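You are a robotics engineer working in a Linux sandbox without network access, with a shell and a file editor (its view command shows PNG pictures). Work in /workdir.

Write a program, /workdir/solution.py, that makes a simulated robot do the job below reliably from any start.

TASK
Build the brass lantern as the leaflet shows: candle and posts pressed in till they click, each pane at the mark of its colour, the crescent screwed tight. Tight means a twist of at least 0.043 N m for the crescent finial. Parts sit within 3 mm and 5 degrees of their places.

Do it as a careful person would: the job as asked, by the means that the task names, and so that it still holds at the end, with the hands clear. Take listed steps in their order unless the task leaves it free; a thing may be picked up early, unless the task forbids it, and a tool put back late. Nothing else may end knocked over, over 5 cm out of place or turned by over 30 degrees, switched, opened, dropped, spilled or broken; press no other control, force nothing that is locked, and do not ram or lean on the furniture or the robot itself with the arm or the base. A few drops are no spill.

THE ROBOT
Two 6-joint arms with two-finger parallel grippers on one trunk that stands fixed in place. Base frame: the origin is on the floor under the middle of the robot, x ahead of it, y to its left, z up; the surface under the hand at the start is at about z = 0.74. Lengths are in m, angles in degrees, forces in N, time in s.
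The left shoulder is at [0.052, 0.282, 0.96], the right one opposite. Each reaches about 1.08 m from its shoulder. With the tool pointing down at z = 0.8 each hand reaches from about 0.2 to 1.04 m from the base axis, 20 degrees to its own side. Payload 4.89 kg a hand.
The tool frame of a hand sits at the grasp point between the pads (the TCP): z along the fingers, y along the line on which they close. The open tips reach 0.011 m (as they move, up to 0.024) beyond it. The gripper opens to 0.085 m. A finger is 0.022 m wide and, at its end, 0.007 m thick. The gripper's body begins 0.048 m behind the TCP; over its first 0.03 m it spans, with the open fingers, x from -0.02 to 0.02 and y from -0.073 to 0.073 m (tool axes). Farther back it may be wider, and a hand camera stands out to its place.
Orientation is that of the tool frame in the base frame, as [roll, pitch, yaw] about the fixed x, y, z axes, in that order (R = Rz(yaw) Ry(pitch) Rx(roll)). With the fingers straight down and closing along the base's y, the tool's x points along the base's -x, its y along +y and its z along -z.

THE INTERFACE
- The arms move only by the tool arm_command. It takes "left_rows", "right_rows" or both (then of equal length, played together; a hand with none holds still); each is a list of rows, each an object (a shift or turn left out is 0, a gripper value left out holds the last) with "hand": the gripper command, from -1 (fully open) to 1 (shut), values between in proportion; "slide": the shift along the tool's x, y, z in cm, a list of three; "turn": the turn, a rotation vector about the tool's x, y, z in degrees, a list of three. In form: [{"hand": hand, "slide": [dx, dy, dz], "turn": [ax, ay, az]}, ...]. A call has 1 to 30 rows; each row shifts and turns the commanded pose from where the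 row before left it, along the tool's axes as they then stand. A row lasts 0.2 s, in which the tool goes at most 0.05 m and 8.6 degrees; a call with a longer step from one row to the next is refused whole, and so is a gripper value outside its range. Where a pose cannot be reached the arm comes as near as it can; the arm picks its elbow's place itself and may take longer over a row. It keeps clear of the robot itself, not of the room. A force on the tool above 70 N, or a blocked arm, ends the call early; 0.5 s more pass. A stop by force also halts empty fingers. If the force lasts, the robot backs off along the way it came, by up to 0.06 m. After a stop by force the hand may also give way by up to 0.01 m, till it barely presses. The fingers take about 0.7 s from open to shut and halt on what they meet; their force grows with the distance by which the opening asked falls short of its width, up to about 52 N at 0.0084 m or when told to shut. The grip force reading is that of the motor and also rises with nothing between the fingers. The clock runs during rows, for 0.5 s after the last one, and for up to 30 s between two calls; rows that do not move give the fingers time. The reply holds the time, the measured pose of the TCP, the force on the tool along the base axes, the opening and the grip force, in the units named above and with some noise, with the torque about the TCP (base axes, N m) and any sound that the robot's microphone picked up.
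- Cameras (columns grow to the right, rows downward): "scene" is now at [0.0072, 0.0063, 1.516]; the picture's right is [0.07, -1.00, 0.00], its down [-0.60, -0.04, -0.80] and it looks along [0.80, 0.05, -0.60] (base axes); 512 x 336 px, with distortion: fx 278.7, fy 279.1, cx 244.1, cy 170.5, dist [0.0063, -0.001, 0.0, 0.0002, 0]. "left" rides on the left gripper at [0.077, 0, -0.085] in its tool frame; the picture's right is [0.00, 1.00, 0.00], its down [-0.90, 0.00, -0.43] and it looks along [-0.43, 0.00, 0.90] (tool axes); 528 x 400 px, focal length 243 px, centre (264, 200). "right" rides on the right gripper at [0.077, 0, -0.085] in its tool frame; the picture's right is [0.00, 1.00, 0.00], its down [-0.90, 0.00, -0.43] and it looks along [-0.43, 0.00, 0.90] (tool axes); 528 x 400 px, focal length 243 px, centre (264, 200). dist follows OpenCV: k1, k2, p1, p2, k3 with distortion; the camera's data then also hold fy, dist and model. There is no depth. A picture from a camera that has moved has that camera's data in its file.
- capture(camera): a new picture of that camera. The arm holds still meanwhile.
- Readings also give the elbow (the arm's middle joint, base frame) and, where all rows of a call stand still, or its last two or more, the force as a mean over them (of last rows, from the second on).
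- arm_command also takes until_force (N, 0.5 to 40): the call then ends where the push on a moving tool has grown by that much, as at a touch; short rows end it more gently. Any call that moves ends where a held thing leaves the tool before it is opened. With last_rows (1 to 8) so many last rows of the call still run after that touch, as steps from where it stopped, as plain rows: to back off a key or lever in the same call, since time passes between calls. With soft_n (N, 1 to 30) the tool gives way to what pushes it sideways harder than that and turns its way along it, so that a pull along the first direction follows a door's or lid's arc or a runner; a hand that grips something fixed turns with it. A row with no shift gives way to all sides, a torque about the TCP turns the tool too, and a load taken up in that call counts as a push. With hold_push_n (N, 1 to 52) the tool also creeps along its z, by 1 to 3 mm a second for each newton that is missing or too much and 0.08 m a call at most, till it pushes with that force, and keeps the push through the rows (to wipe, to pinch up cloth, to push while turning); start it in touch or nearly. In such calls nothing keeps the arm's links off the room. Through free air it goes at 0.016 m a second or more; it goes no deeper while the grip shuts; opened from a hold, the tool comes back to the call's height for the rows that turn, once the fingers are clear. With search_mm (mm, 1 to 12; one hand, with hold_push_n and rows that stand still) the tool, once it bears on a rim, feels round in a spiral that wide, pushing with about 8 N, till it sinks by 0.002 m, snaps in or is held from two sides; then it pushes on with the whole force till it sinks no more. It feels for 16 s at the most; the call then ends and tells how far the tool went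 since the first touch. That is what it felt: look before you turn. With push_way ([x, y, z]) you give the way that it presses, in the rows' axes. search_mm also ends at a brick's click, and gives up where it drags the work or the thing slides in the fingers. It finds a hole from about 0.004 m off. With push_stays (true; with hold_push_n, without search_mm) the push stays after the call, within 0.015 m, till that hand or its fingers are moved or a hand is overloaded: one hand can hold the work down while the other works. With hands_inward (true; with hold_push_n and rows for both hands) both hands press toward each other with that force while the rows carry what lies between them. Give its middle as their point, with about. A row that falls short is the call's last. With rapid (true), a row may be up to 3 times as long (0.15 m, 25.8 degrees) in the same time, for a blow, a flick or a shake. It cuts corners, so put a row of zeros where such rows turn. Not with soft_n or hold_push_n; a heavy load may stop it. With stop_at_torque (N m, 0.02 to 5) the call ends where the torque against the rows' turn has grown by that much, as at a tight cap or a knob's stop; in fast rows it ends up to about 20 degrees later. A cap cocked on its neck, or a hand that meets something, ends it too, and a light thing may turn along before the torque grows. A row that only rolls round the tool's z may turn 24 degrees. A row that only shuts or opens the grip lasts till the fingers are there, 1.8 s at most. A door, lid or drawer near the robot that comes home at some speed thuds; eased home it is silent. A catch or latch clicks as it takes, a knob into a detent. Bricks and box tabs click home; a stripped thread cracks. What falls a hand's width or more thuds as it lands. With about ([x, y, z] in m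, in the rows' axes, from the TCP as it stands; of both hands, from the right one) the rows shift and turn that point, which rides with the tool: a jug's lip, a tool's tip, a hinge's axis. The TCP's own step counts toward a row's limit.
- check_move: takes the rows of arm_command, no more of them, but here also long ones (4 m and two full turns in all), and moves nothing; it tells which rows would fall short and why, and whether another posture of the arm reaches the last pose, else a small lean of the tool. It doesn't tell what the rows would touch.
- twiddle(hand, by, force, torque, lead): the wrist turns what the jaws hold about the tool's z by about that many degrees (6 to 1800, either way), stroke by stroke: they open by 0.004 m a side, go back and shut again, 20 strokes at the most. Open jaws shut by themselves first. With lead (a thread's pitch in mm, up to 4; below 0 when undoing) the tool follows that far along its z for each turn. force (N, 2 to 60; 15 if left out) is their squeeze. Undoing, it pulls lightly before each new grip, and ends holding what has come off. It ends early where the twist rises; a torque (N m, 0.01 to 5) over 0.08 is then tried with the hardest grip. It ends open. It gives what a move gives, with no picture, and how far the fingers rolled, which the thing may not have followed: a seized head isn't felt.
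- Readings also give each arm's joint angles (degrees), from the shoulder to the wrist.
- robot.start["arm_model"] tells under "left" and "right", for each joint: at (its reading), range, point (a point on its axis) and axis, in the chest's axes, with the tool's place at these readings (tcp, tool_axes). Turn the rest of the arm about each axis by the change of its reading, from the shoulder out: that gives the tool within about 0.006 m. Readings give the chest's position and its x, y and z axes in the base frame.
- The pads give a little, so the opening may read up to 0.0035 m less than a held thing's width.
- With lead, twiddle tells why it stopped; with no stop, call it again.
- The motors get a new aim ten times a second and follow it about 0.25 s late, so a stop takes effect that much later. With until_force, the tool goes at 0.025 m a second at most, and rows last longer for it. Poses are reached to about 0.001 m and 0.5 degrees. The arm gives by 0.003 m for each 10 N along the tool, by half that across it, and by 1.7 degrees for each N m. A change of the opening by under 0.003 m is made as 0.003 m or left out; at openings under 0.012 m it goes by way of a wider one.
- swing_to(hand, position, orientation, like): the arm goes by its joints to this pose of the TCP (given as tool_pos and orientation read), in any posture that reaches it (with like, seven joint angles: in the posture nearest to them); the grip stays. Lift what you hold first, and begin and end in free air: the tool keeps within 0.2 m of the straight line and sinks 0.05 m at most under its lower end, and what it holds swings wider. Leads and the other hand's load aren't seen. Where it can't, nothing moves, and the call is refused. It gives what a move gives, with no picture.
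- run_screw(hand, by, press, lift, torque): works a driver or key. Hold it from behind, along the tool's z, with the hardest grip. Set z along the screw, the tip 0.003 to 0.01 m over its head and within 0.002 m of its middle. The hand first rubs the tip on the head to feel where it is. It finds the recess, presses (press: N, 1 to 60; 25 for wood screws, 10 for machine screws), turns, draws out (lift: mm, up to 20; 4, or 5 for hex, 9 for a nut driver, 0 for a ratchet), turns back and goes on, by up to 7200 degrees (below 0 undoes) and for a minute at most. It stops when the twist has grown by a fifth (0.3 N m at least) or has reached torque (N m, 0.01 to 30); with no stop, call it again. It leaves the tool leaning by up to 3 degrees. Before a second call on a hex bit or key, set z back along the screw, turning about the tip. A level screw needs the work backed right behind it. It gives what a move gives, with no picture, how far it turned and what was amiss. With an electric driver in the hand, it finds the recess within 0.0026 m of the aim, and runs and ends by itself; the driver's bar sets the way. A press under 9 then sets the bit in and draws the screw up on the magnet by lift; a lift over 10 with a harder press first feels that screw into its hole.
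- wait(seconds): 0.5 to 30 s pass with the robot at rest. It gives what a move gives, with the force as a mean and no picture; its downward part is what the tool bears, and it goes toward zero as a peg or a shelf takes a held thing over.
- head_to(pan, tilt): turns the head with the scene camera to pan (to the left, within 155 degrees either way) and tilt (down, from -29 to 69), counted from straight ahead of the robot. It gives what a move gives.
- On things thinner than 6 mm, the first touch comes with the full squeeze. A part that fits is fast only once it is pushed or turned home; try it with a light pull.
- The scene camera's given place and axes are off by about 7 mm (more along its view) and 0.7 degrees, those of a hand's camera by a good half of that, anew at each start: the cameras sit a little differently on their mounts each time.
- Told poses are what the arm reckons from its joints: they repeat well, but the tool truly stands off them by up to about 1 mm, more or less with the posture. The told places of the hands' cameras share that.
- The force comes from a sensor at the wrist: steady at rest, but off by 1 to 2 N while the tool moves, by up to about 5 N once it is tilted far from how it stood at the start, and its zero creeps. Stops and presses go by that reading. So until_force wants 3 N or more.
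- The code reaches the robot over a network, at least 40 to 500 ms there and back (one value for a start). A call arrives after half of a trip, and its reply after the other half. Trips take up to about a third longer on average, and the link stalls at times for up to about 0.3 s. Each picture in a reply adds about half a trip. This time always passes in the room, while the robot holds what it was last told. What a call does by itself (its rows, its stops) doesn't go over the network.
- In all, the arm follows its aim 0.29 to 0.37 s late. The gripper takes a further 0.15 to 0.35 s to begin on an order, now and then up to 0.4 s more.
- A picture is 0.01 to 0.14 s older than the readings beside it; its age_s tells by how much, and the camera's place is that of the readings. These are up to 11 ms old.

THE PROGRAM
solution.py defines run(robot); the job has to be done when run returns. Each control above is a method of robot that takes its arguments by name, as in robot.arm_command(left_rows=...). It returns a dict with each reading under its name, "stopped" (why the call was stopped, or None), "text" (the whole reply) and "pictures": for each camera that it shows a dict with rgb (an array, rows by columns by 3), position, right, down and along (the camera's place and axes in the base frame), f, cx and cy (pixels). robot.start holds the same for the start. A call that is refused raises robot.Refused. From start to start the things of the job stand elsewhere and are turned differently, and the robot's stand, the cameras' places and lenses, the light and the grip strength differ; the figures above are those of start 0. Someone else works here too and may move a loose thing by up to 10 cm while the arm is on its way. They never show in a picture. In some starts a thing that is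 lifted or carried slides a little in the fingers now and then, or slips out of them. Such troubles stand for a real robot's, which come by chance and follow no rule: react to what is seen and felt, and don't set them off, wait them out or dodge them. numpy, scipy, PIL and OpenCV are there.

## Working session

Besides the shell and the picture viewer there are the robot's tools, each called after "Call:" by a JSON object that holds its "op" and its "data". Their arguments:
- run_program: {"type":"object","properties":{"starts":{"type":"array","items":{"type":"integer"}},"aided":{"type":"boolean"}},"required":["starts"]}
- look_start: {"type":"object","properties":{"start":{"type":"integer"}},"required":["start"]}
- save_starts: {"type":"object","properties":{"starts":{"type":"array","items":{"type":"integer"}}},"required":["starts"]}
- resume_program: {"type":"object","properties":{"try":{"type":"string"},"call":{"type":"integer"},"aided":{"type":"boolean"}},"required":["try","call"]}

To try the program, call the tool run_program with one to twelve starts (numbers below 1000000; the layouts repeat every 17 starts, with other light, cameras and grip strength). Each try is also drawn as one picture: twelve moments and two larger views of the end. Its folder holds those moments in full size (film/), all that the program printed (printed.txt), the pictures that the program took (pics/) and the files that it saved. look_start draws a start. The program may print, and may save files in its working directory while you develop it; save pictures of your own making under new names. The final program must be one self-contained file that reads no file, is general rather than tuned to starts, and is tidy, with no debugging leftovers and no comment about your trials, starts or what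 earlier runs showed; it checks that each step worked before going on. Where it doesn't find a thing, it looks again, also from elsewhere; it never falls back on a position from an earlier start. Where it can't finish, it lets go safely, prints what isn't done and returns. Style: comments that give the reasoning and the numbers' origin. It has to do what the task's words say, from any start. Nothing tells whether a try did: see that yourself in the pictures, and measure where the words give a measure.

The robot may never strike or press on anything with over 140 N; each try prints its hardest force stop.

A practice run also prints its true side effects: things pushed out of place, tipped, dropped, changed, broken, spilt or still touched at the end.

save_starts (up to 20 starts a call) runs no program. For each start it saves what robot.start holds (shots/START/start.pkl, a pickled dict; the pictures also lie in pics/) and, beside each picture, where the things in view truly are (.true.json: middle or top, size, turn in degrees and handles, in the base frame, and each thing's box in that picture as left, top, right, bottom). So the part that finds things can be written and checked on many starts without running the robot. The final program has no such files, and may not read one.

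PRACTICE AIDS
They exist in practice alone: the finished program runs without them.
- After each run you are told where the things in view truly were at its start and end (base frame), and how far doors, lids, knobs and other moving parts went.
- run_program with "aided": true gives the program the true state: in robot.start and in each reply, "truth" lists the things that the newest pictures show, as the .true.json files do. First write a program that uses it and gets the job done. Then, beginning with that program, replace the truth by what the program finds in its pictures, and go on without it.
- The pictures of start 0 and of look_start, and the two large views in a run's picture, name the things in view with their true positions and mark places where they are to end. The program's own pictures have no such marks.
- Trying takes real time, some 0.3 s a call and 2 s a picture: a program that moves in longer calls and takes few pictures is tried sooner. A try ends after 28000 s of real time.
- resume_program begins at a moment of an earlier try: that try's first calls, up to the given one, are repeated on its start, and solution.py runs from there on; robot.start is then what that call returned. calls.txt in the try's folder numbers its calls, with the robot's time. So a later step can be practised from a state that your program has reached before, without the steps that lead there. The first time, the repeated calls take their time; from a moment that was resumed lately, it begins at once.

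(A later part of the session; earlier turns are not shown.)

```bash
cd /workdir; cp dev/solution_v8.py solution.py; sed -n 1,457p src/c_vision.py
```

```text
# ---------------------------------------------------------------------------------------------
# Seeing: colours, outlines, and fitting the solids to them
# ---------------------------------------------------------------------------------------------

FOCAL, CENTRE = 243.0, np.array([264.0, 200.0])  # the hand cameras, from the task
MOUNT = shift(0.077, 0, -0.085) @ turn("y", -25.5) @ turn("z", 90)  # camera axes: right, down, along


def ramp(value, none, full):
    return np.clip((value - none) / (full - none), 0, 1)


def hues(rgb):
    """Log ratios red to green and blue to green, which shade hardly changes. The 8 calms dark pixels."""
    logs = np.log(np.float32(rgb) + 8)
    return logs[..., 0] - logs[..., 1], logs[..., 2] - logs[..., 1]


class Eye:
    """What is particular to one hand camera: how it sits on the tool and its colour cast."""

    def __init__(self, rgb):
        self.mount = MOUNT
        u, v = hues(rgb)
        cloth = (u + v < -0.25) & (u < -0.05) & (v < 0) & (rgb[..., 1] > 40)
        self.cloth_hue = (np.median(u[cloth]), np.median(v[cloth])) if cloth.mean() > 0.05 else (-0.22, -0.21)

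    def true_hues(self, rgb):
        """Hues counted from the cloth's, which takes the colour cast out: grey then lies at (0.22, 0.2),
        wood near (0.5, -0.2), brass from (0.3, -0.2) to (0.7, -2)."""
        u, v = hues(rgb)
        return u - self.cloth_hue[0], v - self.cloth_hue[1]

    def likeness(self, rgb):
        """For each stuff and pixel, 0 to 1."""
        (u, v), light = self.true_hues(rgb), np.float32(rgb.max(-1))
        warm, lit = u - v, ramp(light, 25, 45)
        cloth = (ramp(abs(warm), 0.3, 0.15) * ramp(u + v, 0.36, 0.24) * ramp(u + v, -0.9, -0.6)
                 * ramp(light, 10, 22) * ramp(light, 215, 190))
        red = ramp(u + 0.4 * v, 0.5, 0.75) * lit
        green = ramp(u + v, -0.35, -0.6) * ramp(u, 0.15, -0.05) * lit
        blue = ramp(v, 0.3, 0.48) * lit
        yellow = ramp(warm, 0.25, 0.55) * ramp(u, -0.05, 0.15) * (1 - 0.8 * red)
        woody = ramp(u + 0.4 * v, 0.26, 0.36) * ramp(v, -1.2, -0.8)
        brass = np.maximum(yellow * (1 - 0.7 * woody), 0.8 * ramp(light, 220, 245) * (1 - woody))  # it may glare white
        white = ramp(u, 0.1, 0.18) * ramp(warm, 0.8, 0.55) * ramp(light, 45, 80) * (1 - blue)
        colour = np.max([red, green, blue], 0)
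        return np.stack([cloth, brass, yellow * woody, white, red, green, blue, colour]).astype(np.float32)


def sample(image, pixels):
    """The image at fractional pixels (an array ... x 2 with two leading axes); 0 outside."""
    return cv2.remap(image, np.ascontiguousarray(pixels, np.float32), None, cv2.INTER_LINEAR)


def viewpoint(point, heading, tilt, distance):
    """The tool pose whose camera looks at a point; the tool is tilted from straight down toward the heading."""
    return (shift(*point) @ turn("z", heading) @ turn("y", -tilt) @ DOWN
            @ shift(*-carry(MOUNT, [0, 0, distance])))


class Sight:
    """What a camera would see from a tool pose, given the robot's bulk."""

    SIZE = np.array([528, 400])

    def __init__(self, eye, tool, balls):
        self.eye, self.tool, self.balls = eye, tool, balls
        self.robot_depth = self._robot_depth()

    @property
    def camera(self):
        return self.tool @ self.eye.mount

    def _robot_depth(self):
        depth = np.full(self.SIZE[::-1], np.inf, np.float32)
        centres = carry(inverse(self.camera), self.balls[:, :3])
        for k in np.argsort(-centres[:, 2]):
            centre, radius = centres[k], self.balls[k, 3] + 1.5 * MM
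            if centre[2] > 1.3 * radius:
                scale = FOCAL / centre[2]
                stretch = np.linalg.norm(centre) / centre[2]
                oval = (tuple(centre[:2] * scale + CENTRE), (2 * radius * scale * stretch, 2 * radius * scale),
                        np.degrees(np.arctan2(centre[1], centre[0])))
                cv2.ellipse(depth, oval, float(centre[2] - radius), -1)
        return depth

    def project(self, points, camera=None):
        """Pixels and depths of points in the base frame."""
        local = carry(inverse(self.camera if camera is None else camera), points)
        return local[..., :2] / np.maximum(local[..., 2:], 1e-3) * FOCAL + CENTRE, local[..., 2]

    def shows(self, pixels, depth, border=4):
        """Whether points lie in the picture and in front of the robot."""
        index = np.clip(pixels, 0, self.SIZE - 1).astype(int)
        inside = np.all((pixels > border) & (pixels < self.SIZE - 1 - border), -1) & (depth > 0.05)
        return inside & (self.robot_depth[index[..., 1], index[..., 0]] > depth)

    def uncovered(self, things):
        """A mask of the pixels that none of the things takes up."""
        mask = np.ones(self.SIZE[::-1], np.uint8)
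        for thing in things:
            for corners in thing.shape.pieces:
                pixels, depth = self.project(carry(thing.frame, corners))
                if depth.min() > 0.03:
                    cv2.fillConvexPoly(mask, cv2.convexHull(pixels.round().astype(np.int32)), 0)
        return mask

    def cast(self, things, pixels, camera=None):
        """Depth, stuff and index of the first of the things at each pixel."""
        camera = self.camera if camera is None else camera
        rays = np.c_[(pixels - CENTRE) / FOCAL, np.ones(len(pixels))]
        depth, stuff, owner = np.full(len(rays), np.inf), np.full(len(rays), CLOTH), np.full(len(rays), -1)
        for index, thing in enumerate(things):
            local = inverse(thing.frame) @ camera
            hit, hit_stuff = thing.shape.cast(local[:3, 3], rays @ local[:3, :3].T)
            first = hit < depth
            depth[first], stuff[first], owner[first] = hit[first], hit_stuff[first], index
        return depth, stuff, owner


class View(Sight):
    """A sight with its picture."""

    def __init__(self, eye, tool, balls, rgb):
        super().__init__(eye, tool, balls)
        self.rgb = cv2.GaussianBlur(np.uint8(rgb), (0, 0), 0.6)

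    def rgb_at(self, points, things=()):
        """The colours at those points that the robot and the things don't hide."""
        pixels, depth = self.project(points)
        seen = self.shows(pixels, depth) & (self.cast(things, pixels)[0] > depth - 6 * MM) & (depth < 0.55)
        index = pixels[seen].round().astype(int)
        return self.rgb[index[:, 1], index[:, 0]]

    def belies(self, thing):
        """Whether bare cloth shows where the thing should be."""
        cloth = self.eye.likeness(self.rgb_at(carry(thing.frame, thing.shape.core)))[CLOTH]
        return len(cloth) > 0.5 * len(thing.shape.core) and cloth.mean() > 0.45


class Outline:
    """Points on a thing's edges at which this view should show a change of stuff."""

    def __init__(self, view, camera, thing, things):
        shape, local = thing.shape, inverse(thing.frame) @ camera
        start, end, one, other = shape.edges.transpose(1, 0, 2)
        facing = [((local[:3, 3] - start) * normal).sum(1) > 0 for normal in (one, other)]
        rim = facing[0] != facing[1]
        start, end, outward, stuff = start[rim], end[rim], (one + other)[rim], shape.stuffs[shape.edge_piece[rim]]

        def project(points):
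            return view.project(points, local)

        # One point to every 3 pixels; the golden ratio spreads the remainders over short edges.
        lengths = np.minimum(np.linalg.norm(project(end)[0] - project(start)[0], axis=1), 300)
        counts = (lengths / 3 + np.arange(len(lengths)) * 0.618 % 1).astype(int)
        edge = np.repeat(np.arange(len(counts)), counts)
        share = (np.arange(len(edge)) - (np.cumsum(counts) - counts)[edge] + 0.5) / counts[edge]
        points = start[edge] + share[:, None] * (end - start)[edge]
        pixels, depth = project(points)
        run = project(points + 0.01 * (end - start)[edge])[0] - pixels
        normals = run[:, ::-1] * [1, -1] / (np.linalg.norm(run, axis=1, keepdims=True) + 1e-12)
        normals *= np.sign(((project(points + 1e-4 * outward[edge])[0] - pixels) * normals).sum(1))[:, None]
        keep = view.shows(pixels + 2 * normals, depth) & view.shows(pixels - 2 * normals, depth)
        points, pixels, depth, normals, stuff = (each[keep] for each in (points, pixels, depth, normals, stuff[edge]))
        probes = np.vstack([pixels + offset * normals for offset in (-1.2, 0.3, 1.8)])
        hit, hit_stuff, owner = (a.reshape(3, -1) for a in view.cast(things, probes, camera))
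        keep = ((owner[0] == things.index(thing)) & (hit_stuff[0] == stuff) & (hit[1] > depth - 3 * MM)
                & (hit_stuff[1] != stuff) & (hit_stuff[2] != stuff) & (hit[2] > depth - 12 * MM))
        self.thing, self.points, self.pixels, self.normals = thing, points[keep], pixels[keep], normals[keep]
        self.inside, self.outside = stuff[keep], hit_stuff[2][keep]

    def slopes(self, camera, pivot):
        """Where the points show now, and how they move along their normals with a step of the pivot or the camera."""
        world = carry(self.thing.frame, self.points)
        local = carry(inverse(camera), world)
        slope = FOCAL / local[:, 2:] * np.c_[self.normals, -(self.normals * local[:, :2]).sum(1) / local[:, 2]]
        own = slope @ camera[:3, :3].T @ pivot[:3, :3]
        return (local[:, :2] / local[:, 2:] * FOCAL + CENTRE, np.c_[own, np.cross(carry(inverse(pivot), world), own)],
                -np.c_[slope, np.cross(local, slope)])

    def scan(self, view, span):
        """Along each point's normal: offsets (pixels), the colour change there, and how well it suits the edge."""
        offsets = np.arange(-span - 1.5, span + 1.6, 0.5)
        pixels = self.pixels[:, None] + offsets[:, None] * self.normals[:, None]
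        rgb, rows = sample(view.rgb, pixels), np.arange(len(pixels))
        like, light = view.eye.likeness(rgb), rgb.mean(-1)
        tone = rgb - 0.8 * light[..., None]  # shiny brass is full of light and dark bands, so mostly the colour counts
        inside, outside = like[self.inside, rows], like[self.outside, rows]
        outside = np.maximum(outside, 0.6 * (1 - inside))  # the room, the robot or a shadow may lie behind
        change = np.linalg.norm(tone[:, 5:-1] - tone[:, 1:-5], axis=-1)
        contrast = np.tanh(change / (0.3 * light[:, 3:-3] + 10))
        return offsets[3:-3], change, contrast * (0.15 + 0.85 * inside[:, :-6]) * (0.15 + 0.85 * outside[:, 6:])


def best_slide(scans, normals, span):
    """The shift in the picture that lays the most points on suitable edges."""
    offsets, suit = scans[0][0], np.vstack([scan[2] for scan in scans])
    steps = np.arange(-int(span), int(span) + 1)
    slides = np.array([(a, b) for a in steps for b in steps if np.hypot(a, b) <= span])
    index = ((slides @ normals.T - offsets[0]) * 2).round().astype(int).clip(0, len(offsets) - 1)
    score = suit[np.arange(len(normals)), index].sum(1)
    return slides[np.argmax(score * (1 - 0.2 * (slides ** 2).sum(1) / span ** 2))]


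def pick_edges(scan, expected, width):
    """The best edge near the expected offset for each point, to a fraction of a pixel, and its weight."""
    offsets, change, suit = scan
    best = (suit * np.exp(-0.5 * ((offsets - expected[:, None]) / width) ** 2)).argmax(1)
    near = change * (abs(offsets - offsets[best][:, None]) < 1.6)
    peak = np.maximum(near - 0.6 * near.max(1, keepdims=True), 0) + 1e-9 * (near > 0)
    return peak @ offsets / (peak.sum(1) + 1e-12), ramp(suit[np.arange(len(best)), best], 0.12, 0.5)


class Guess:
    """Things that move as one, and by how much they may be off: mm along and degrees about the axes of a pivot."""

    def __init__(self, things, spread, pivot=None):
        self.things, self.frames = things, [thing.frame for thing in things]
        self.pivot = shift(*things[0].middle) if pivot is None else pivot
        self.spread = np.r_[np.array(spread[:3]) * MM, np.radians(spread[3:])] + 1e-6
        self.points = 0  # after a fit: how many outline points should show,
        self.support = 0.0  # and which share of them lies on an edge

    @property
    def merit(self):
        """For choosing between fits to the same views. A quarter of the points find some edge by chance."""
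        return self.points * (self.support - 0.25)

    def place(self, step):
        move = nudged(self.pivot, step) @ inverse(self.pivot)
        for thing, frame in zip(self.things, self.frames):
            thing.frame = move @ frame

    def undo(self):
        self.place(np.zeros(6))


def fit(guesses, views, things, span=8, mount_spread=(0, 0), view_spread=None):
    """Moves the guesses until their outlines lie on the pictures' edges (robust least squares).

    span is how far off they may appear, in pixels. With mount_spread (mm, degrees) the cameras' seats are
    fitted too. view_spread gives for each view by how many mm its told pose may be off."""
    def spread(mm, degrees):
        return np.repeat([mm * MM, np.radians(degrees)], 3) + 1e-6

    eyes = list(dict.fromkeys(view.eye for view in views))
    mounts = [eye.mount for eye in eyes]
    view_spread = [0.5] * len(views) if view_spread is None else view_spread
    spreads = np.array([guess.spread for guess in guesses] + [spread(*mount_spread)] * len(eyes)
                       + [spread(mm, 0.1 * mm) for mm in view_spread])
    steps = np.zeros_like(spreads)

    def camera(v):
        e = eyes.index(views[v].eye)
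        return nudged(views[v].tool @ nudged(mounts[e], steps[len(guesses) + e]), steps[v - len(views)])

    for stage, width in enumerate((3, 2, 1.3, 1)):
        reach = span if stage == 0 else span / 2 if stage == 1 else 0
        matches = []
        for g, guess in enumerate(guesses):
            for v, view in enumerate(views):
                outlines = [Outline(view, camera(v), thing, things) for thing in guess.things]
                outlines = [outline for outline in outlines if len(outline.points)]
                if not outlines:
                    continue
                scans = [outline.scan(view, np.ceil(reach + 2 * width)) for outline in outlines]
                normals = np.vstack([outline.normals for outline in outlines])
                slide = best_slide(scans, normals, reach) if reach and len(normals) > 15 else np.zeros(2)
                for outline, scan in zip(outlines, scans):
                    offset, weight = pick_edges(scan, outline.normals @ slide, width)
                    matches.append((g, v, outline, outline.pixels + offset[:, None] * outline.normals, weight))
        for softness in (4 * width, width, 0.6 * width, 0.6 * width):
            hessian = np.diag(spreads.ravel() ** -2.0)
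            gradient = steps.ravel() * spreads.ravel() ** -2.0
            tally = np.zeros((len(guesses), 2))
            for g, v, outline, found, weight in matches:
                pixels, by_thing, by_camera = outline.slopes(camera(v), nudged(guesses[g].pivot, steps[g]))
                miss = ((pixels - found) * outline.normals).sum(1)
                jacobian = np.c_[by_thing, by_camera, by_camera]
                blocks = [g, len(guesses) + eyes.index(views[v].eye), len(steps) - len(views) + v]
                columns = (6 * np.array(blocks)[:, None] + np.arange(6)).ravel()
                trust = weight / (1 + (miss / softness) ** 2)  # one point counts as good to about a pixel
                hessian[np.ix_(columns, columns)] += jacobian.T @ (jacobian * trust[:, None])
                gradient[columns] += jacobian.T @ (miss * trust)
                tally[g] += len(miss), weight @ ramp(abs(miss), 1.8, 0.8)
            steps -= np.linalg.solve(hessian, gradient).reshape(-1, 6)
            for guess, step in zip(guesses, steps):
                guess.place(step)
    for guess, (points, agreeing) in zip(guesses, tally):
        guess.points, guess.support = int(points), agreeing / max(points, 1)
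    if mount_spread[0]:
        for e, eye in enumerate(eyes):
            eye.mount = nudged(mounts[e], steps[len(guesses) + e])


def evidence(sight, thing, things):
    """What a picture from here would tell of a thing's pose: its share of a fit's normal equations."""
    slopes = Outline(sight, sight.camera, thing, things).slopes(sight.camera, thing.frame)[1]
    return slopes.T @ slopes


def vagueness(known, thing):
    """By how many mm a thing's foot stays in doubt, given the sum of the evidence."""
    variance = np.diag(np.linalg.inv(known + np.diag(np.repeat([3 * MM, np.radians(4)], 3) ** -2.0)))
    rim = 0 if thing.period == ROUND else thing.shape.corners[:, 0].max()
    return np.sqrt(variance @ np.array([1, 1, 0.5, 0.03, 0.03, rim]) ** 2) / MM


class TableMap:
    """The views laid over the table at chosen heights. A surface looks alike in all views at its own height,
    and a place is empty if any view sees the cloth through it."""

    CELL, LAYER, PAD = 3 * MM, 8 * MM, 50
    XS, YS = np.arange(0.45, 1.3, CELL), np.arange(-0.78, 0.78, CELL)  # all that the arms can reach

    def __init__(self, views, known):
        self.views, self.known, self.layers = views, known, {}
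        self.free = [view.uncovered(known) for view in views]

    def layer(self, level):
        """Each stuff's mean likeness over the views, 0 to 255; for the cloth the greatest."""
        if level not in self.layers:
            points = np.stack(np.broadcast_arrays(self.XS[:, None], self.YS, TABLE + level * self.LAYER), -1)
            total, count = np.zeros((len(STUFFS), *points.shape[:2]), np.float32), 0
            for view, free in zip(self.views, self.free):
                pixels, depth = view.project(points)
                shown = view.shows(pixels, depth) & (depth < 0.65) & (sample(free, pixels) > 0)
                like = view.eye.likeness(sample(view.rgb, pixels)[shown])
                total[CLOTH, shown] = np.maximum(total[CLOTH, shown], like[CLOTH])
                total[1:, shown] += like[1:]
                count = count + shown
            total[1:] /= np.maximum(count, min(2, len(self.views)))
            self.layers[level] = np.pad(np.uint8(255 * total), ((0, 0), (self.PAD,) * 2, (self.PAD,) * 2))
        return self.layers[level]

    def bare(self):
        """The cells where cloth was seen."""
        return self.layer(0)[CLOTH, self.PAD:-self.PAD, self.PAD:-self.PAD] > 127

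    def distance_to_edge(self):
        """For each cell, how far it lies inside the table's edge."""
        cloth = cv2.morphologyEx(self.bare().astype(np.uint8), cv2.MORPH_OPEN, np.ones((9, 9)))
        top = cv2.fillConvexPoly(np.zeros_like(cloth), cv2.convexHull(cv2.findNonZero(cloth)), 1)
        return cv2.distanceTransform(np.pad(top, 1), cv2.DIST_L2, 5)[1:-1, 1:-1] * self.CELL

    def backdrop(self, things):
        """Points on a fence round all at the back that is neither cloth nor a part: the leaflet and the wall.
        The leaflet is an A3 card that leans back by 15 degrees or more."""
        other = ~self.bare() & (self.distance_to(things) > 0.03) & (self.XS[:, None] > 0.95)
        other = cv2.morphologyEx(other.astype(np.uint8), cv2.MORPH_OPEN, np.ones((15, 15)))
        i, j = np.nonzero(other > cv2.erode(other, np.ones((3, 3))))
        return np.vstack([np.c_[self.XS[i] + 0.27 * up, self.YS[j], np.full(len(i), TABLE + up)]
                          for up in np.arange(0, 0.3, 0.01)])

    @classmethod
    def cells(cls, points):
        """The indices of the cells nearest to some points."""
        return tuple(((points[..., k] - axis[0]) / cls.CELL).round().astype(int).clip(0, len(axis) - 1)
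                     for k, axis in enumerate((cls.XS, cls.YS)))

    @classmethod
    def distance_to(cls, things):
        """For each cell, how far it lies from the nearest of the things, seen from above."""
        free = np.ones((len(cls.XS), len(cls.YS)), np.uint8)
        for thing in things:
            free[cls.cells(carry(thing.frame, thing.shape.skin))] = 0
        return cv2.distanceTransform(free, cv2.DIST_L2, 5) * cls.CELL

    def search(self, layout, period):
        """The best few (score, pose on the table) for a layout, a list of (shape, pose over the table).
        period is the turn after which it looks the same."""
        def mean(stuff, points, yaw):
            """For each place, a stuff's mean likeness at points that lie thus from it."""
            total = np.zeros((len(self.XS), len(self.YS)), np.uint16)
            for i, j, level in (carry(turn("z", yaw), points) / [self.CELL, self.CELL, self.LAYER]).round().astype(int):
                total += self.layer(level)[stuff, i + self.PAD:, j + self.PAD:][:len(self.XS), :len(self.YS)]
            return np.float32(total) / 255 / len(points)

        faces, margin, core = self._probes(layout)
        yaws = np.arange(0, period, 6 if layout[0][0].radius > 0.04 else 12)
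        # Its stuffs should show, cloth round it, and above all no cloth through it.
        scores = np.array([np.prod([mean(stuff, points, yaw) for stuff, points in faces.items()], 0) ** (1 / len(faces))
                           * mean(CLOTH, margin, yaw) * (1 - mean(CLOTH, core, yaw)) ** 6 for yaw in yaws])
        scores[:, self.distance_to(self.known) < 6 * MM] = 0
        peaks = []
        for _ in range(6):
            k, i, j = np.unravel_index(scores.argmax(), scores.shape)
            peaks.append((scores[k, i, j], on_table(self.XS[i], self.YS[j], yaws[k])))
            # The map tells a turn badly, so other turns at the same place stay in the running.
            alike = abs((yaws - yaws[k] + period / 2) % period - period / 2) < 17
            scores[alike, max(i - 8, 0):i + 9, max(j - 8, 0):j + 9] = 0
        return [(score, spot) for score, spot in peaks if score > max(0.1, 0.6 * peaks[0][0])]

    @staticmethod
    def _probes(layout):
        """Points of a layout: of each stuff some that show from above, some on the table round it, some inside."""
        pick = np.random.default_rng(0)
        skin = np.vstack([carry(frame, shape.skin) for shape, frame in layout])
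        points, stuffs = [], []
        for yaw in range(0, 360, 60):
            origin = carry(turn("z", yaw), [0.25, 0, 0.4])
            rays = pick.choice(skin, 300) - origin
            hits = [shape.cast(carry(inverse(frame), origin), rays @ frame[:3, :3]) for shape, frame in layout]
            depth, stuff = np.array(hits).transpose(1, 0, 2)
            first = (depth.argmin(0), np.arange(len(rays)))
            met = np.isfinite(depth[first])
            points.append(origin + rays[met] * depth[first][met, None])
            stuffs.append(stuff[first][met].astype(int))
        points, stuffs = np.vstack(points), np.concatenate(stuffs)
        faces = {stuff: pick.choice(points[stuffs == stuff], 50)
                 for stuff in set(stuffs) if (stuffs == stuff).mean() > 0.02}
        around = pick.uniform(skin.min(0) - 0.015, skin.max(0) + 0.015, (4000, 3)) * [1, 1, 0]
        distance = cKDTree(skin[:, :2]).query(around[:, :2])[0]
        core = np.vstack([carry(frame, shape.core) for shape, frame in layout])
        return faces, around[(distance > 7 * MM) & (distance < 15 * MM)][:50], pick.choice(core, 50)


def leaning_poses(thing, views, known):
    """A few poses, at any slant, in which a thing fills what shows its colours and isn't a known thing.
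    They are drawn at random round the likeliest points in space, and the best are bred in ever finer steps."""
    signs, dice, core = [], np.random.default_rng(0), thing.shape.core
    for view in views:
        like = view.eye.likeness(view.rgb)
        telling = view.uncovered([other for other in known if WOOD not in other.shape.stuffs])
        telling = telling * np.isinf(view.robot_depth)
        signs.append((like[np.unique(thing.shape.stuffs)].max(0) - like[CLOTH] - 0.6 * like[WOOD]) * telling)

    def sign_at(points):
        total = np.zeros(points.shape[:2])
        for view, sign in zip(views, signs):
            pixels, depth = view.project(points)
            total += sample(sign, pixels) * (depth > 0.05) * (depth < 0.55)
        return np.where(points[..., 2] > TABLE - 2 * MM, total, -len(views))

    xs, ys = TableMap.XS[::2], TableMap.YS[::2]
    space = np.stack(np.broadcast_arrays(xs[:, None, None], ys[:, None], TABLE + np.arange(0.003, 0.13, 0.006)), -1)
    space = space.reshape(len(xs), -1, 3)
    seeds = space.reshape(-1, 3)[np.argsort(-sign_at(space), None)[:150]]
    probes, turns = dice.choice(core, 60), Rotation.random(20000, dice)
    places = dice.choice(seeds, len(turns)) - turns.apply(dice.choice(core, len(turns)) - thing.shape.middle)
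    for step in (6, 4, 3, 2, 1.5, 1):
        points = places[:, None] + (probes - thing.shape.middle) @ turns.as_matrix().transpose(0, 2, 1)
        best = np.argsort(-sign_at(points).mean(1))[:200]
        finds = [pose(places[k], turns[k].as_matrix()) @ shift(*-thing.shape.middle) for k in best]
        parents = np.repeat(best, 20)
        places = places[parents] + dice.normal(0, step * MM, (len(parents), 3))
        turns = Rotation.from_rotvec(dice.normal(0, step * MM / thing.shape.radius, (len(parents), 3))) * turns[parents]
    poses = []
    while finds and len(poses) < 4:
        poses.append(finds[0])
        filled = cKDTree(carry(finds[0], core))
        finds = [find for find in finds if filled.query(carry(find, probes))[0].max() > 0.012]
    return poses
```

```bash
cd /workdir; for d in runs/02[789]_*; do echo "$d $(grep ' measure' $d/log.txt | tail -2 | sed 's/\[\([0-9]*\) [0-9]*s\]//; s/base \[[^]]*\]//; s/truth.*//; s/measure//' | cut -c1-150 | tr '\n' '|')"; done | cut -c6-290
```

```text
027_start101    True fine [-0.3 -0.   0.  -0.   0.1 -0. ]  14/0.32 [('base', 415, 0.66)] | STOP stopped in row 14 (right hand): the torque grew by the amount asked; the commanded pose is now the d one|
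027_start87    True rough [-0.7 -0.   0.5  0.1  0.5 -0.2]  130/0.82 130/0.81 117/0.75 114/0.74 127/0.83 129/0.81 124/0.80 141/0.43 122/0.62 147/0.24 [('base', 887|   True fine [ 0.3  0.1  0.4  0.  -0.2 -0. ]  55/0.74 [('base', 817, 0.59)] |
027_start88    True fine [ 0.  -0.   0.2 -0.   0.  -0. ]  17/0.88 [('base', 409, 0.76)] | STOP stopped in row 12 (left hand): the torque grew by the amount asked; the commanded pose is now the d one|
027_start89    True fine [-0.4 -0.   0.3 -0.   0.1 -0. ]  19/0.80 [('base', 455, 0.75)] | STOP stopped in row 12 (left hand): the torque grew by the amount asked; the commanded pose is now the d one|
027_start90  STOP stopped in row 7 (right hand): the force on the tool passed its limit at 70 N (the readings are from after the stop); the commanded pose is now | Trying again: the right arm was stopped: stopped in row 7 (right hand): the force on the tool passed its limit at 70 N (t
027_start91    True fine [-0.1 -0.   0.4 -0.   0.  -0. ]  17/0.54 [('base', 451, 0.71)] | STOP stopped in row 10 (left hand): the torque grew by the amount asked; the commanded pose is now the d one|
027_start92    True fine [-0.  0.  0. -0. -0. -0.]  2/0.90 [('base', 419, 0.57)] | STOP stopped in row 12 (left hand): the torque grew by the amount asked; the commanded pose is now the d one|
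027_start93    True fine [ 0.1 -0.   0.4 -0.   0.  -0. ]  25/0.78 [('base', 433, 0.64)] | STOP stopped in row 10 (left hand): the torque grew by the amount asked; the commanded pose is now the d one|
027_start94    True fine [-0.1  0.   0.1 -0.   0.   0. ]  17/0.60 [('base', 449, 0.57)] | STOP stopped in row 10 (right hand): the torque grew by the amount asked; the commanded pose is now the d one|
027_start95    True fine [-0.4  0.   0.1 -0.   0.1 -0. ]  16/0.66 [('base', 406, 0.74)] | STOP stopped in row 11 (right hand): the torque grew by the amount asked; the commanded pose is now the d one|
027_start96    True fine [-0.3  0.   0.3 -0.   0.  -0. ]  19/0.84 [('base', 461, 0.72)] | STOP stopped in row 11 (left hand): the torque grew by the amount asked; the commanded pose is now the d one|
027_start97    True fine [-0.3 -0.   0.  -0.   0.  -0. ]  17/0.46 [('base', 454, 0.65)] | STOP stopped in row 11 (right hand): the torque grew by the amount asked; the commanded pose is now the d one|
028_start100    True fine [-0.5  0.   0.2 -0.   0.1 -0. ]  14/0.98 [('base', 438, 0.73)] | STOP stopped in row 12 (left hand): the torque grew by the amount asked; the commanded pose is now the d one|
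028_start102    True fine [-0.3 -0.   0.3 -0.   0.1 -0. ]  17/0.93 [('base', 424, 0.7)] | STOP stopped in row 11 (left hand): the torque grew by the amount asked; the commanded pose is now the d one|
028_start103    True fine [-0.3  0.1  0.3  0.   0.  -0. ]  20/0.98 [('base', 418, 0.73)] | STOP stopped in row 10 (right hand): the torque grew by the amount asked; the commanded pose is now the d one|
028_start104    True fine [-0.1 -0.   0.3 -0.   0.  -0. ]  16/0.96 [('base', 495, 0.7)] | STOP stopped in row 9 (left hand): the torque grew by the amount asked; the commanded pose is now the d one|
028_start105    True fine [-0.1  0.   0.2 -0.   0.1 -0. ]  18/0.80 [('base', 418, 0.75)] | STOP stopped in row 12 (left hand): the torque grew by the amount asked; the commanded pose is now the d one|
028_start107    True fine [-0.5  0.   0.3 -0.   0.  -0. ]  18/0.90 [('base', 404, 0.77)] | STOP stopped in row 10 (left hand): the torque grew by the amount asked; the commanded pose is now the d one|
028_start109    True fine [ 0.  0. -0. -0.  0. -0.]  1/0.93 [('base', 417, 0.66)] | STOP stopped in row 12 (left hand): the torque grew by the amount asked; the commanded pose is now the d one|
028_start121    True fine [-0.5 -0.   0.2 -0.   0.1 -0. ]  17/0.84 [('base', 456, 0.77)] | STOP stopped in row 10 (left hand): the torque grew by the amount asked; the commanded pose is now the d one|
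028_start87    True fine [-0.3  0.   0.1 -0.   0.  -0. ]  24/0.65 [('base', 468, 0.67)] | STOP stopped in row 10 (left hand): the torque grew by the amount asked; the commanded pose is now the d one|
028_start90    True fine [-0.7  0.   0.2 -0.   0.1 -0. ]  17/0.81 [('base', 426, 0.75)] | STOP stopped in row 10 (left hand): the torque grew by the amount asked; the commanded pose is now the d one|
028_start98    True fine [-0.2 -0.   0.3 -0.   0.  -0. ]  17/0.96 [('base', 414, 0.77)] | STOP stopped in row 10 (left hand): the torque grew by the amount asked; the commanded pose is now the d one|
028_start99    True fine [-0.3 -0.   0.2 -0.   0.  -0. ]  17/0.65 [('base', 423, 0.68)] | STOP stopped in row 10 (left hand): the torque grew by the amount asked; the commanded pose is now the d one|
029_start119    True fine [-0.1 -0.   0.3 -0.   0.1 -0. ]  22/0.75 [('base', 417, 0.79)] | STOP stopped in row 11 (left hand): the torque grew by the amount asked; the commanded pose is now the d one|
029_start122    True fine [ 0.4 -0.   0.2 -0.   0.  -0. ]  19/0.81 [('base', 418, 0.73)] | STOP stopped in row 12 (left hand): the torque grew by the amount asked; the commanded pose is now the d one|
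029_start124    True fine [-0.4  0.   0.2 -0.   0.  -0. ]  22/0.75 [('base', 423, 0.75)] | STOP stopped in row 11 (left hand): the torque grew by the amount asked; the commanded pose is now the d one|
029_start125    True fine [-0.2 -0.   0.3 -0.   0.  -0. ]  15/0.68 [('base', 467, 0.78)] | STOP stopped in row 11 (left hand): the torque grew by the amount asked; the commanded pose is now the d one|
029_start126    True fine [ 0. -0. -0.  0. -0. -0.]  0/0.00 [('base', 431, 0.58)] | STOP stopped in row 18 (left hand): the torque grew by the amount asked; the commanded pose is now the d one|
029_start127    True fine [-0.3 -0.   0.2 -0.   0.  -0. ]  18/0.91 [('base', 433, 0.72)] | STOP stopped in row 8 (left hand): the torque grew by the amount asked; the commanded pose is now the d one|
029_start131    True fine [-0.5 -0.   0.3 -0.   0.1 -0. ]  17/0.86 [('base', 425, 0.62)] | STOP stopped in row 9 (left hand): the torque grew by the amount asked; the commanded pose is now the d one|
029_start133    True fine [-0.5 -0.   0.2 -0.   0.1 -0. ]  21/0.85 [('base', 405, 0.75)] | STOP stopped in row 11 (left hand): the torque grew by the amount asked; the commanded pose is now the d one|
029_start134    True fine [-0.3  0.   0.2 -0.   0.  -0. ]  18/0.70 [('base', 406, 0.61)] | STOP stopped in row 11 (left hand): the torque grew by the amount asked; the commanded pose is now the d one|
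029_start135    True fine [0.  0.  0.1 0.  0.  0. ]  19/0.47 [('base', 411, 0.66)] | STOP stopped in row 12 (right hand): the torque grew by the amount asked; the commanded pose is now the d one|
029_start138    True fine [ 0.   0.   0.3 -0.   0.  -0. ]  18/0.88 [('base', 488, 0.7)] | STOP stopped in row 10 (left hand): the torque grew by the amount asked; the commanded pose is now the d one|
029_start155    True fine [-0.3 -0.   0.4 -0.   0.  -0. ]  15/0.95 [('base', 462, 0.77)] | STOP stopped in row 10 (left hand): the torque grew by the amount asked; the commanded pose is now the d one|
```

```bash
cd /workdir; for d in runs/02[89]_*; do echo "$d $(grep ' measure [TF]' $d/log.txt | tail -2 | head -1 | sed 's/\[\([0-9]*\) [0-9]*s\]/\1/; s/base \[[^]]*\]//; s/truth.*//; s/measure//' | cut -c1-150)"; done | cut -c6-200; cat dev/sheet.py; ls runs/030_start209/pics | tail -70 | head -30 | tr '\n' ' '
```

```text
028_start100 660   True rough [ 0.6  0.1  0.6 -0.  -1.  -0. ]  37/0.96 38/0.96 37/0.96 44/0.45 43/0.86 31/0.96 41/0.75 37/0.92 23/0.08 60/0.11 [('base', 408, 0.81)
028_start102 616   True rough [ 1.   0.   0.4  0.  -1.  -0. ]  37/0.82 34/0.87 36/0.84 45/0.42 39/0.81 30/0.90 39/0.83 32/0.81 38/0.34 54/0.11 [('base', 394, 0.73)
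028_start103 603   True rough [ 0.4  0.3  0.4  0.   0.5 -0.1]  41/0.72 37/0.73 38/0.66 49/0.33 38/0.76 37/0.75 21/0.19 37/0.61 31/0.17 56/0.10 [('base', 397, 0.79)
028_start104 646   True rough [0.4 0.  0.1 0.  1.6 0. ]  36/0.86 33/0.89 34/0.84 47/0.43 36/0.88 33/0.88 35/0.67 33/0.88 30/0.21 66/0.06 [('base', 410, 0.83)] 
028_start105 606   True rough [ 0.4 -0.1  0.6 -0.2 -0.4 -0.1]  35/0.89 35/0.88 37/0.89 45/0.40 37/0.86 37/0.88 43/0.83 34/0.88 32/0.10 65/0.21 [('base', 395, 0.78)
028_start107 599   True rough [ 0.4  0.2  0.4  0.  -0.1 -0.1]  40/0.97 40/0.96 40/0.97 44/0.43 40/0.97 40/0.97 40/0.97 38/0.96 30/0.25 66/0.21 [('base', 400, 0.82)
028_start109 606   True rough [ 0.5 -0.  -0.  -0.1 -0.7 -0. ]  17/0.88 15/0.84 16/0.82 26/0.11 16/0.90 16/0.85 0/0.00 28/0.17 14/0.16 36/0.23 [('base', 374, 0.78)]
028_start121 664   True rough [ 0.1  0.   0.3  0.   1.1 -0. ]  40/0.82 40/0.82 37/0.85 42/0.48 41/0.82 40/0.83 33/0.23 41/0.84 26/0.29 73/0.26 [('base', 419, 0.87)
028_start87 674   True rough [ 0.5  0.1  0.4  0.  -0.3 -0. ]  39/0.87 39/0.89 40/0.86 51/0.32 39/0.89 38/0.87 44/0.86 37/0.88 21/0.30 32/0.83 [('base', 420, 0.71)
028_start90 596   True rough [ 1.8  0.   0.9  0.1 -2.1 -0. ]  39/0.90 39/0.89 39/0.91 46/0.37 39/0.90 40/0.91 40/0.91 40/0.90 32/0.22 70/0.19 [('base', 397, 0.81)
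028_start98 649   True rough [ 0.4  0.   0.2  0.   0.2 -0. ]  35/0.92 35/0.93 33/0.92 42/0.39 35/0.93 33/0.92 33/0.91 33/0.92 24/0.21 57/0.11 [('base', 408, 0.82)
028_start99 639   True rough [0.1 0.1 0.5 0.1 0.6 0. ]  41/0.90 41/0.89 41/0.89 52/0.35 42/0.89 42/0.86 41/0.88 39/0.87 31/0.26 63/0.13 [('base', 406, 0.77)] 
029_start119 579   True rough [ 0.1  0.8  0.4  0.5  0.9 -0. ]  36/0.90 39/0.82 36/0.88 46/0.45 37/0.88 32/0.89 38/0.86 33/0.89 24/0.23 42/0.11 [('base', 404, 0.86)
029_start122 569   True rough [0.5 0.  0.6 0.1 0.3 0. ]  39/0.86 41/0.87 39/0.88 46/0.37 42/0.87 39/0.85 40/0.87 32/0.82 32/0.22 36/0.74 [('base', 397, 0.75)] 
029_start124 578   True rough [ 0.4  0.   1.  -0.  -0.2 -0. ]  45/0.91 41/0.92 43/0.92 48/0.46 43/0.91 41/0.90 44/0.88 42/0.90 34/0.32 79/0.26 [('base', 402, 0.82)
029_start125 604   True rough [ 0.2  0.   0.7  0.   1.  -0. ]  39/0.90 40/0.91 40/0.90 47/0.41 41/0.91 39/0.90 40/0.88 39/0.90 30/0.17 65/0.15 [('base', 401, 0.83)
029_start126 602   True rough [ 1.4  0.1 -1.   0.  -5.6  0. ]  18/0.69 16/0.71 17/0.68 16/0.68 19/0.72 17/0.67 1/0.00 18/0.70 8/0.07 38/0.13 [('base', 399, 0.58)] 
029_start127 580   True rough [ 1.   0.  -1.7 -0.   0.1 -0. ]  40/0.90 42/0.91 38/0.94 40/0.90 42/0.91 40/0.91 44/0.89 40/0.91 31/0.27 79/0.28 [('base', 412, 0.79)
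029_start131 585   True rough [ 0.7 -0.1  1.  -0.  -0.2  0. ]  43/0.85 42/0.85 44/0.85 42/0.32 41/0.85 39/0.85 41/0.85 37/0.79 31/0.26 65/0.15 [('base', 404, 0.75)
029_start133 688   True rough [ 1.1  0.1  0.6  0.  -1.  -0. ]  37/0.91 39/0.92 36/0.92 46/0.39 37/0.91 36/0.90 38/0.93 35/0.90 19/0.30 73/0.23 [('base', 392, 0.79)
029_start134 656   True rough [0.3 0.  0.8 0.  1.  0. ]  39/0.89 37/0.92 38/0.91 43/0.36 37/0.91 37/0.89 37/0.91 36/0.88 31/0.26 60/0.14 [('base', 399, 0.7)] 
029_start135 681   True rough [ 0.8 -0.2  0.5 -0.2 -0.6  0. ]  45/0.80 45/0.79 45/0.80 53/0.29 36/0.82 45/0.80 32/0.89 46/0.78 36/0.23 62/0.17 [('base', 392, 0.7)]
029_start138 651   True rough [ 0.6  0.1  0.1  0.1  1.4 -0. ]  38/0.79 36/0.80 39/0.66 44/0.33 36/0.81 36/0.80 31/0.28 36/0.79 24/0.33 62/0.17 [('base', 415, 0.8)]
029_start155 642   True rough [ 0.5 -0.2  0.4 -0.1  0.1 -0. ]  39/0.83 39/0.83 41/0.40 45/0.38 37/0.82 40/0.82 34/0.40 38/0.85 30/0.17 65/0.15 [('base', 414, 0.84)
# contact sheet of the last pictures of a clean run: sheet.py RUN firstcall lastcall
import sys,glob,re
from PIL import Image,ImageDraw
run,lo,hi=sys.argv[1],int(sys.argv[2]),int(sys.argv[3]); D=f'/workdir/runs/{run}'
caps=[int(l.split()[0]) for l in open(D+'/calls.txt') if 'capture' in l]
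pics=sorted((p for p in glob.glob(D+'/pics/*.png') if not re.search(r'/000_',p)),key=lambda p:int(re.search(r'/(\d+)_[a-z]+.png',p)[1]))
assert len(caps)==len(pics),(len(caps),len(pics))
sel=[(n,p) for n,p in zip(caps,pics) if lo<=n<=hi]
W=3 if len(sel)<=9 else 4; w,h=(528,400) if W==3 else (440,333)
S=Image.new('RGB',(W*w,h*-(-len(sel)//W)))
for k,(n,p) in enumerate(sel):
    im=Image.open(p).convert('RGB').resize((w,h)); ImageDraw.Draw(im).text((4,4),f'{n} {p.split("/")[-1]}',fill='yellow'); S.paste(im,(k%W*w,k//W*h))
S.save('/workdir/view/a.png'); print([(n,p.split('/')[-1]) for n,p in sel])
715_left.json 715_left.png 730_right.json 730_right.png 731_left.json 731_left.png 735_right.json 735_right.png 736_left.json 736_left.png 752_right.json 752_right.png 754_right.json 754_right.png 756_right.json 756_right.png 758_right.json 758_right.png 760_right.json 760_right.png 762_right.json 762_right.png 764_right.json 764_right.png 766_right.json 766_right.png 770_right.json 770_right.png 779_left.json 779_left.png 
```

```bash
cd /workdir; python dev/sheet.py 030_start209 650 655; cp view/a.png view/b.png; python dev/sheet.py 030_start211 629 634
```

```text
[(650, '710_right.png'), (651, '711_left.png'), (654, '714_right.png'), (655, '715_left.png')]
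[(629, '688_left.png'), (630, '689_right.png'), (633, '692_left.png'), (634, '693_right.png')]
```

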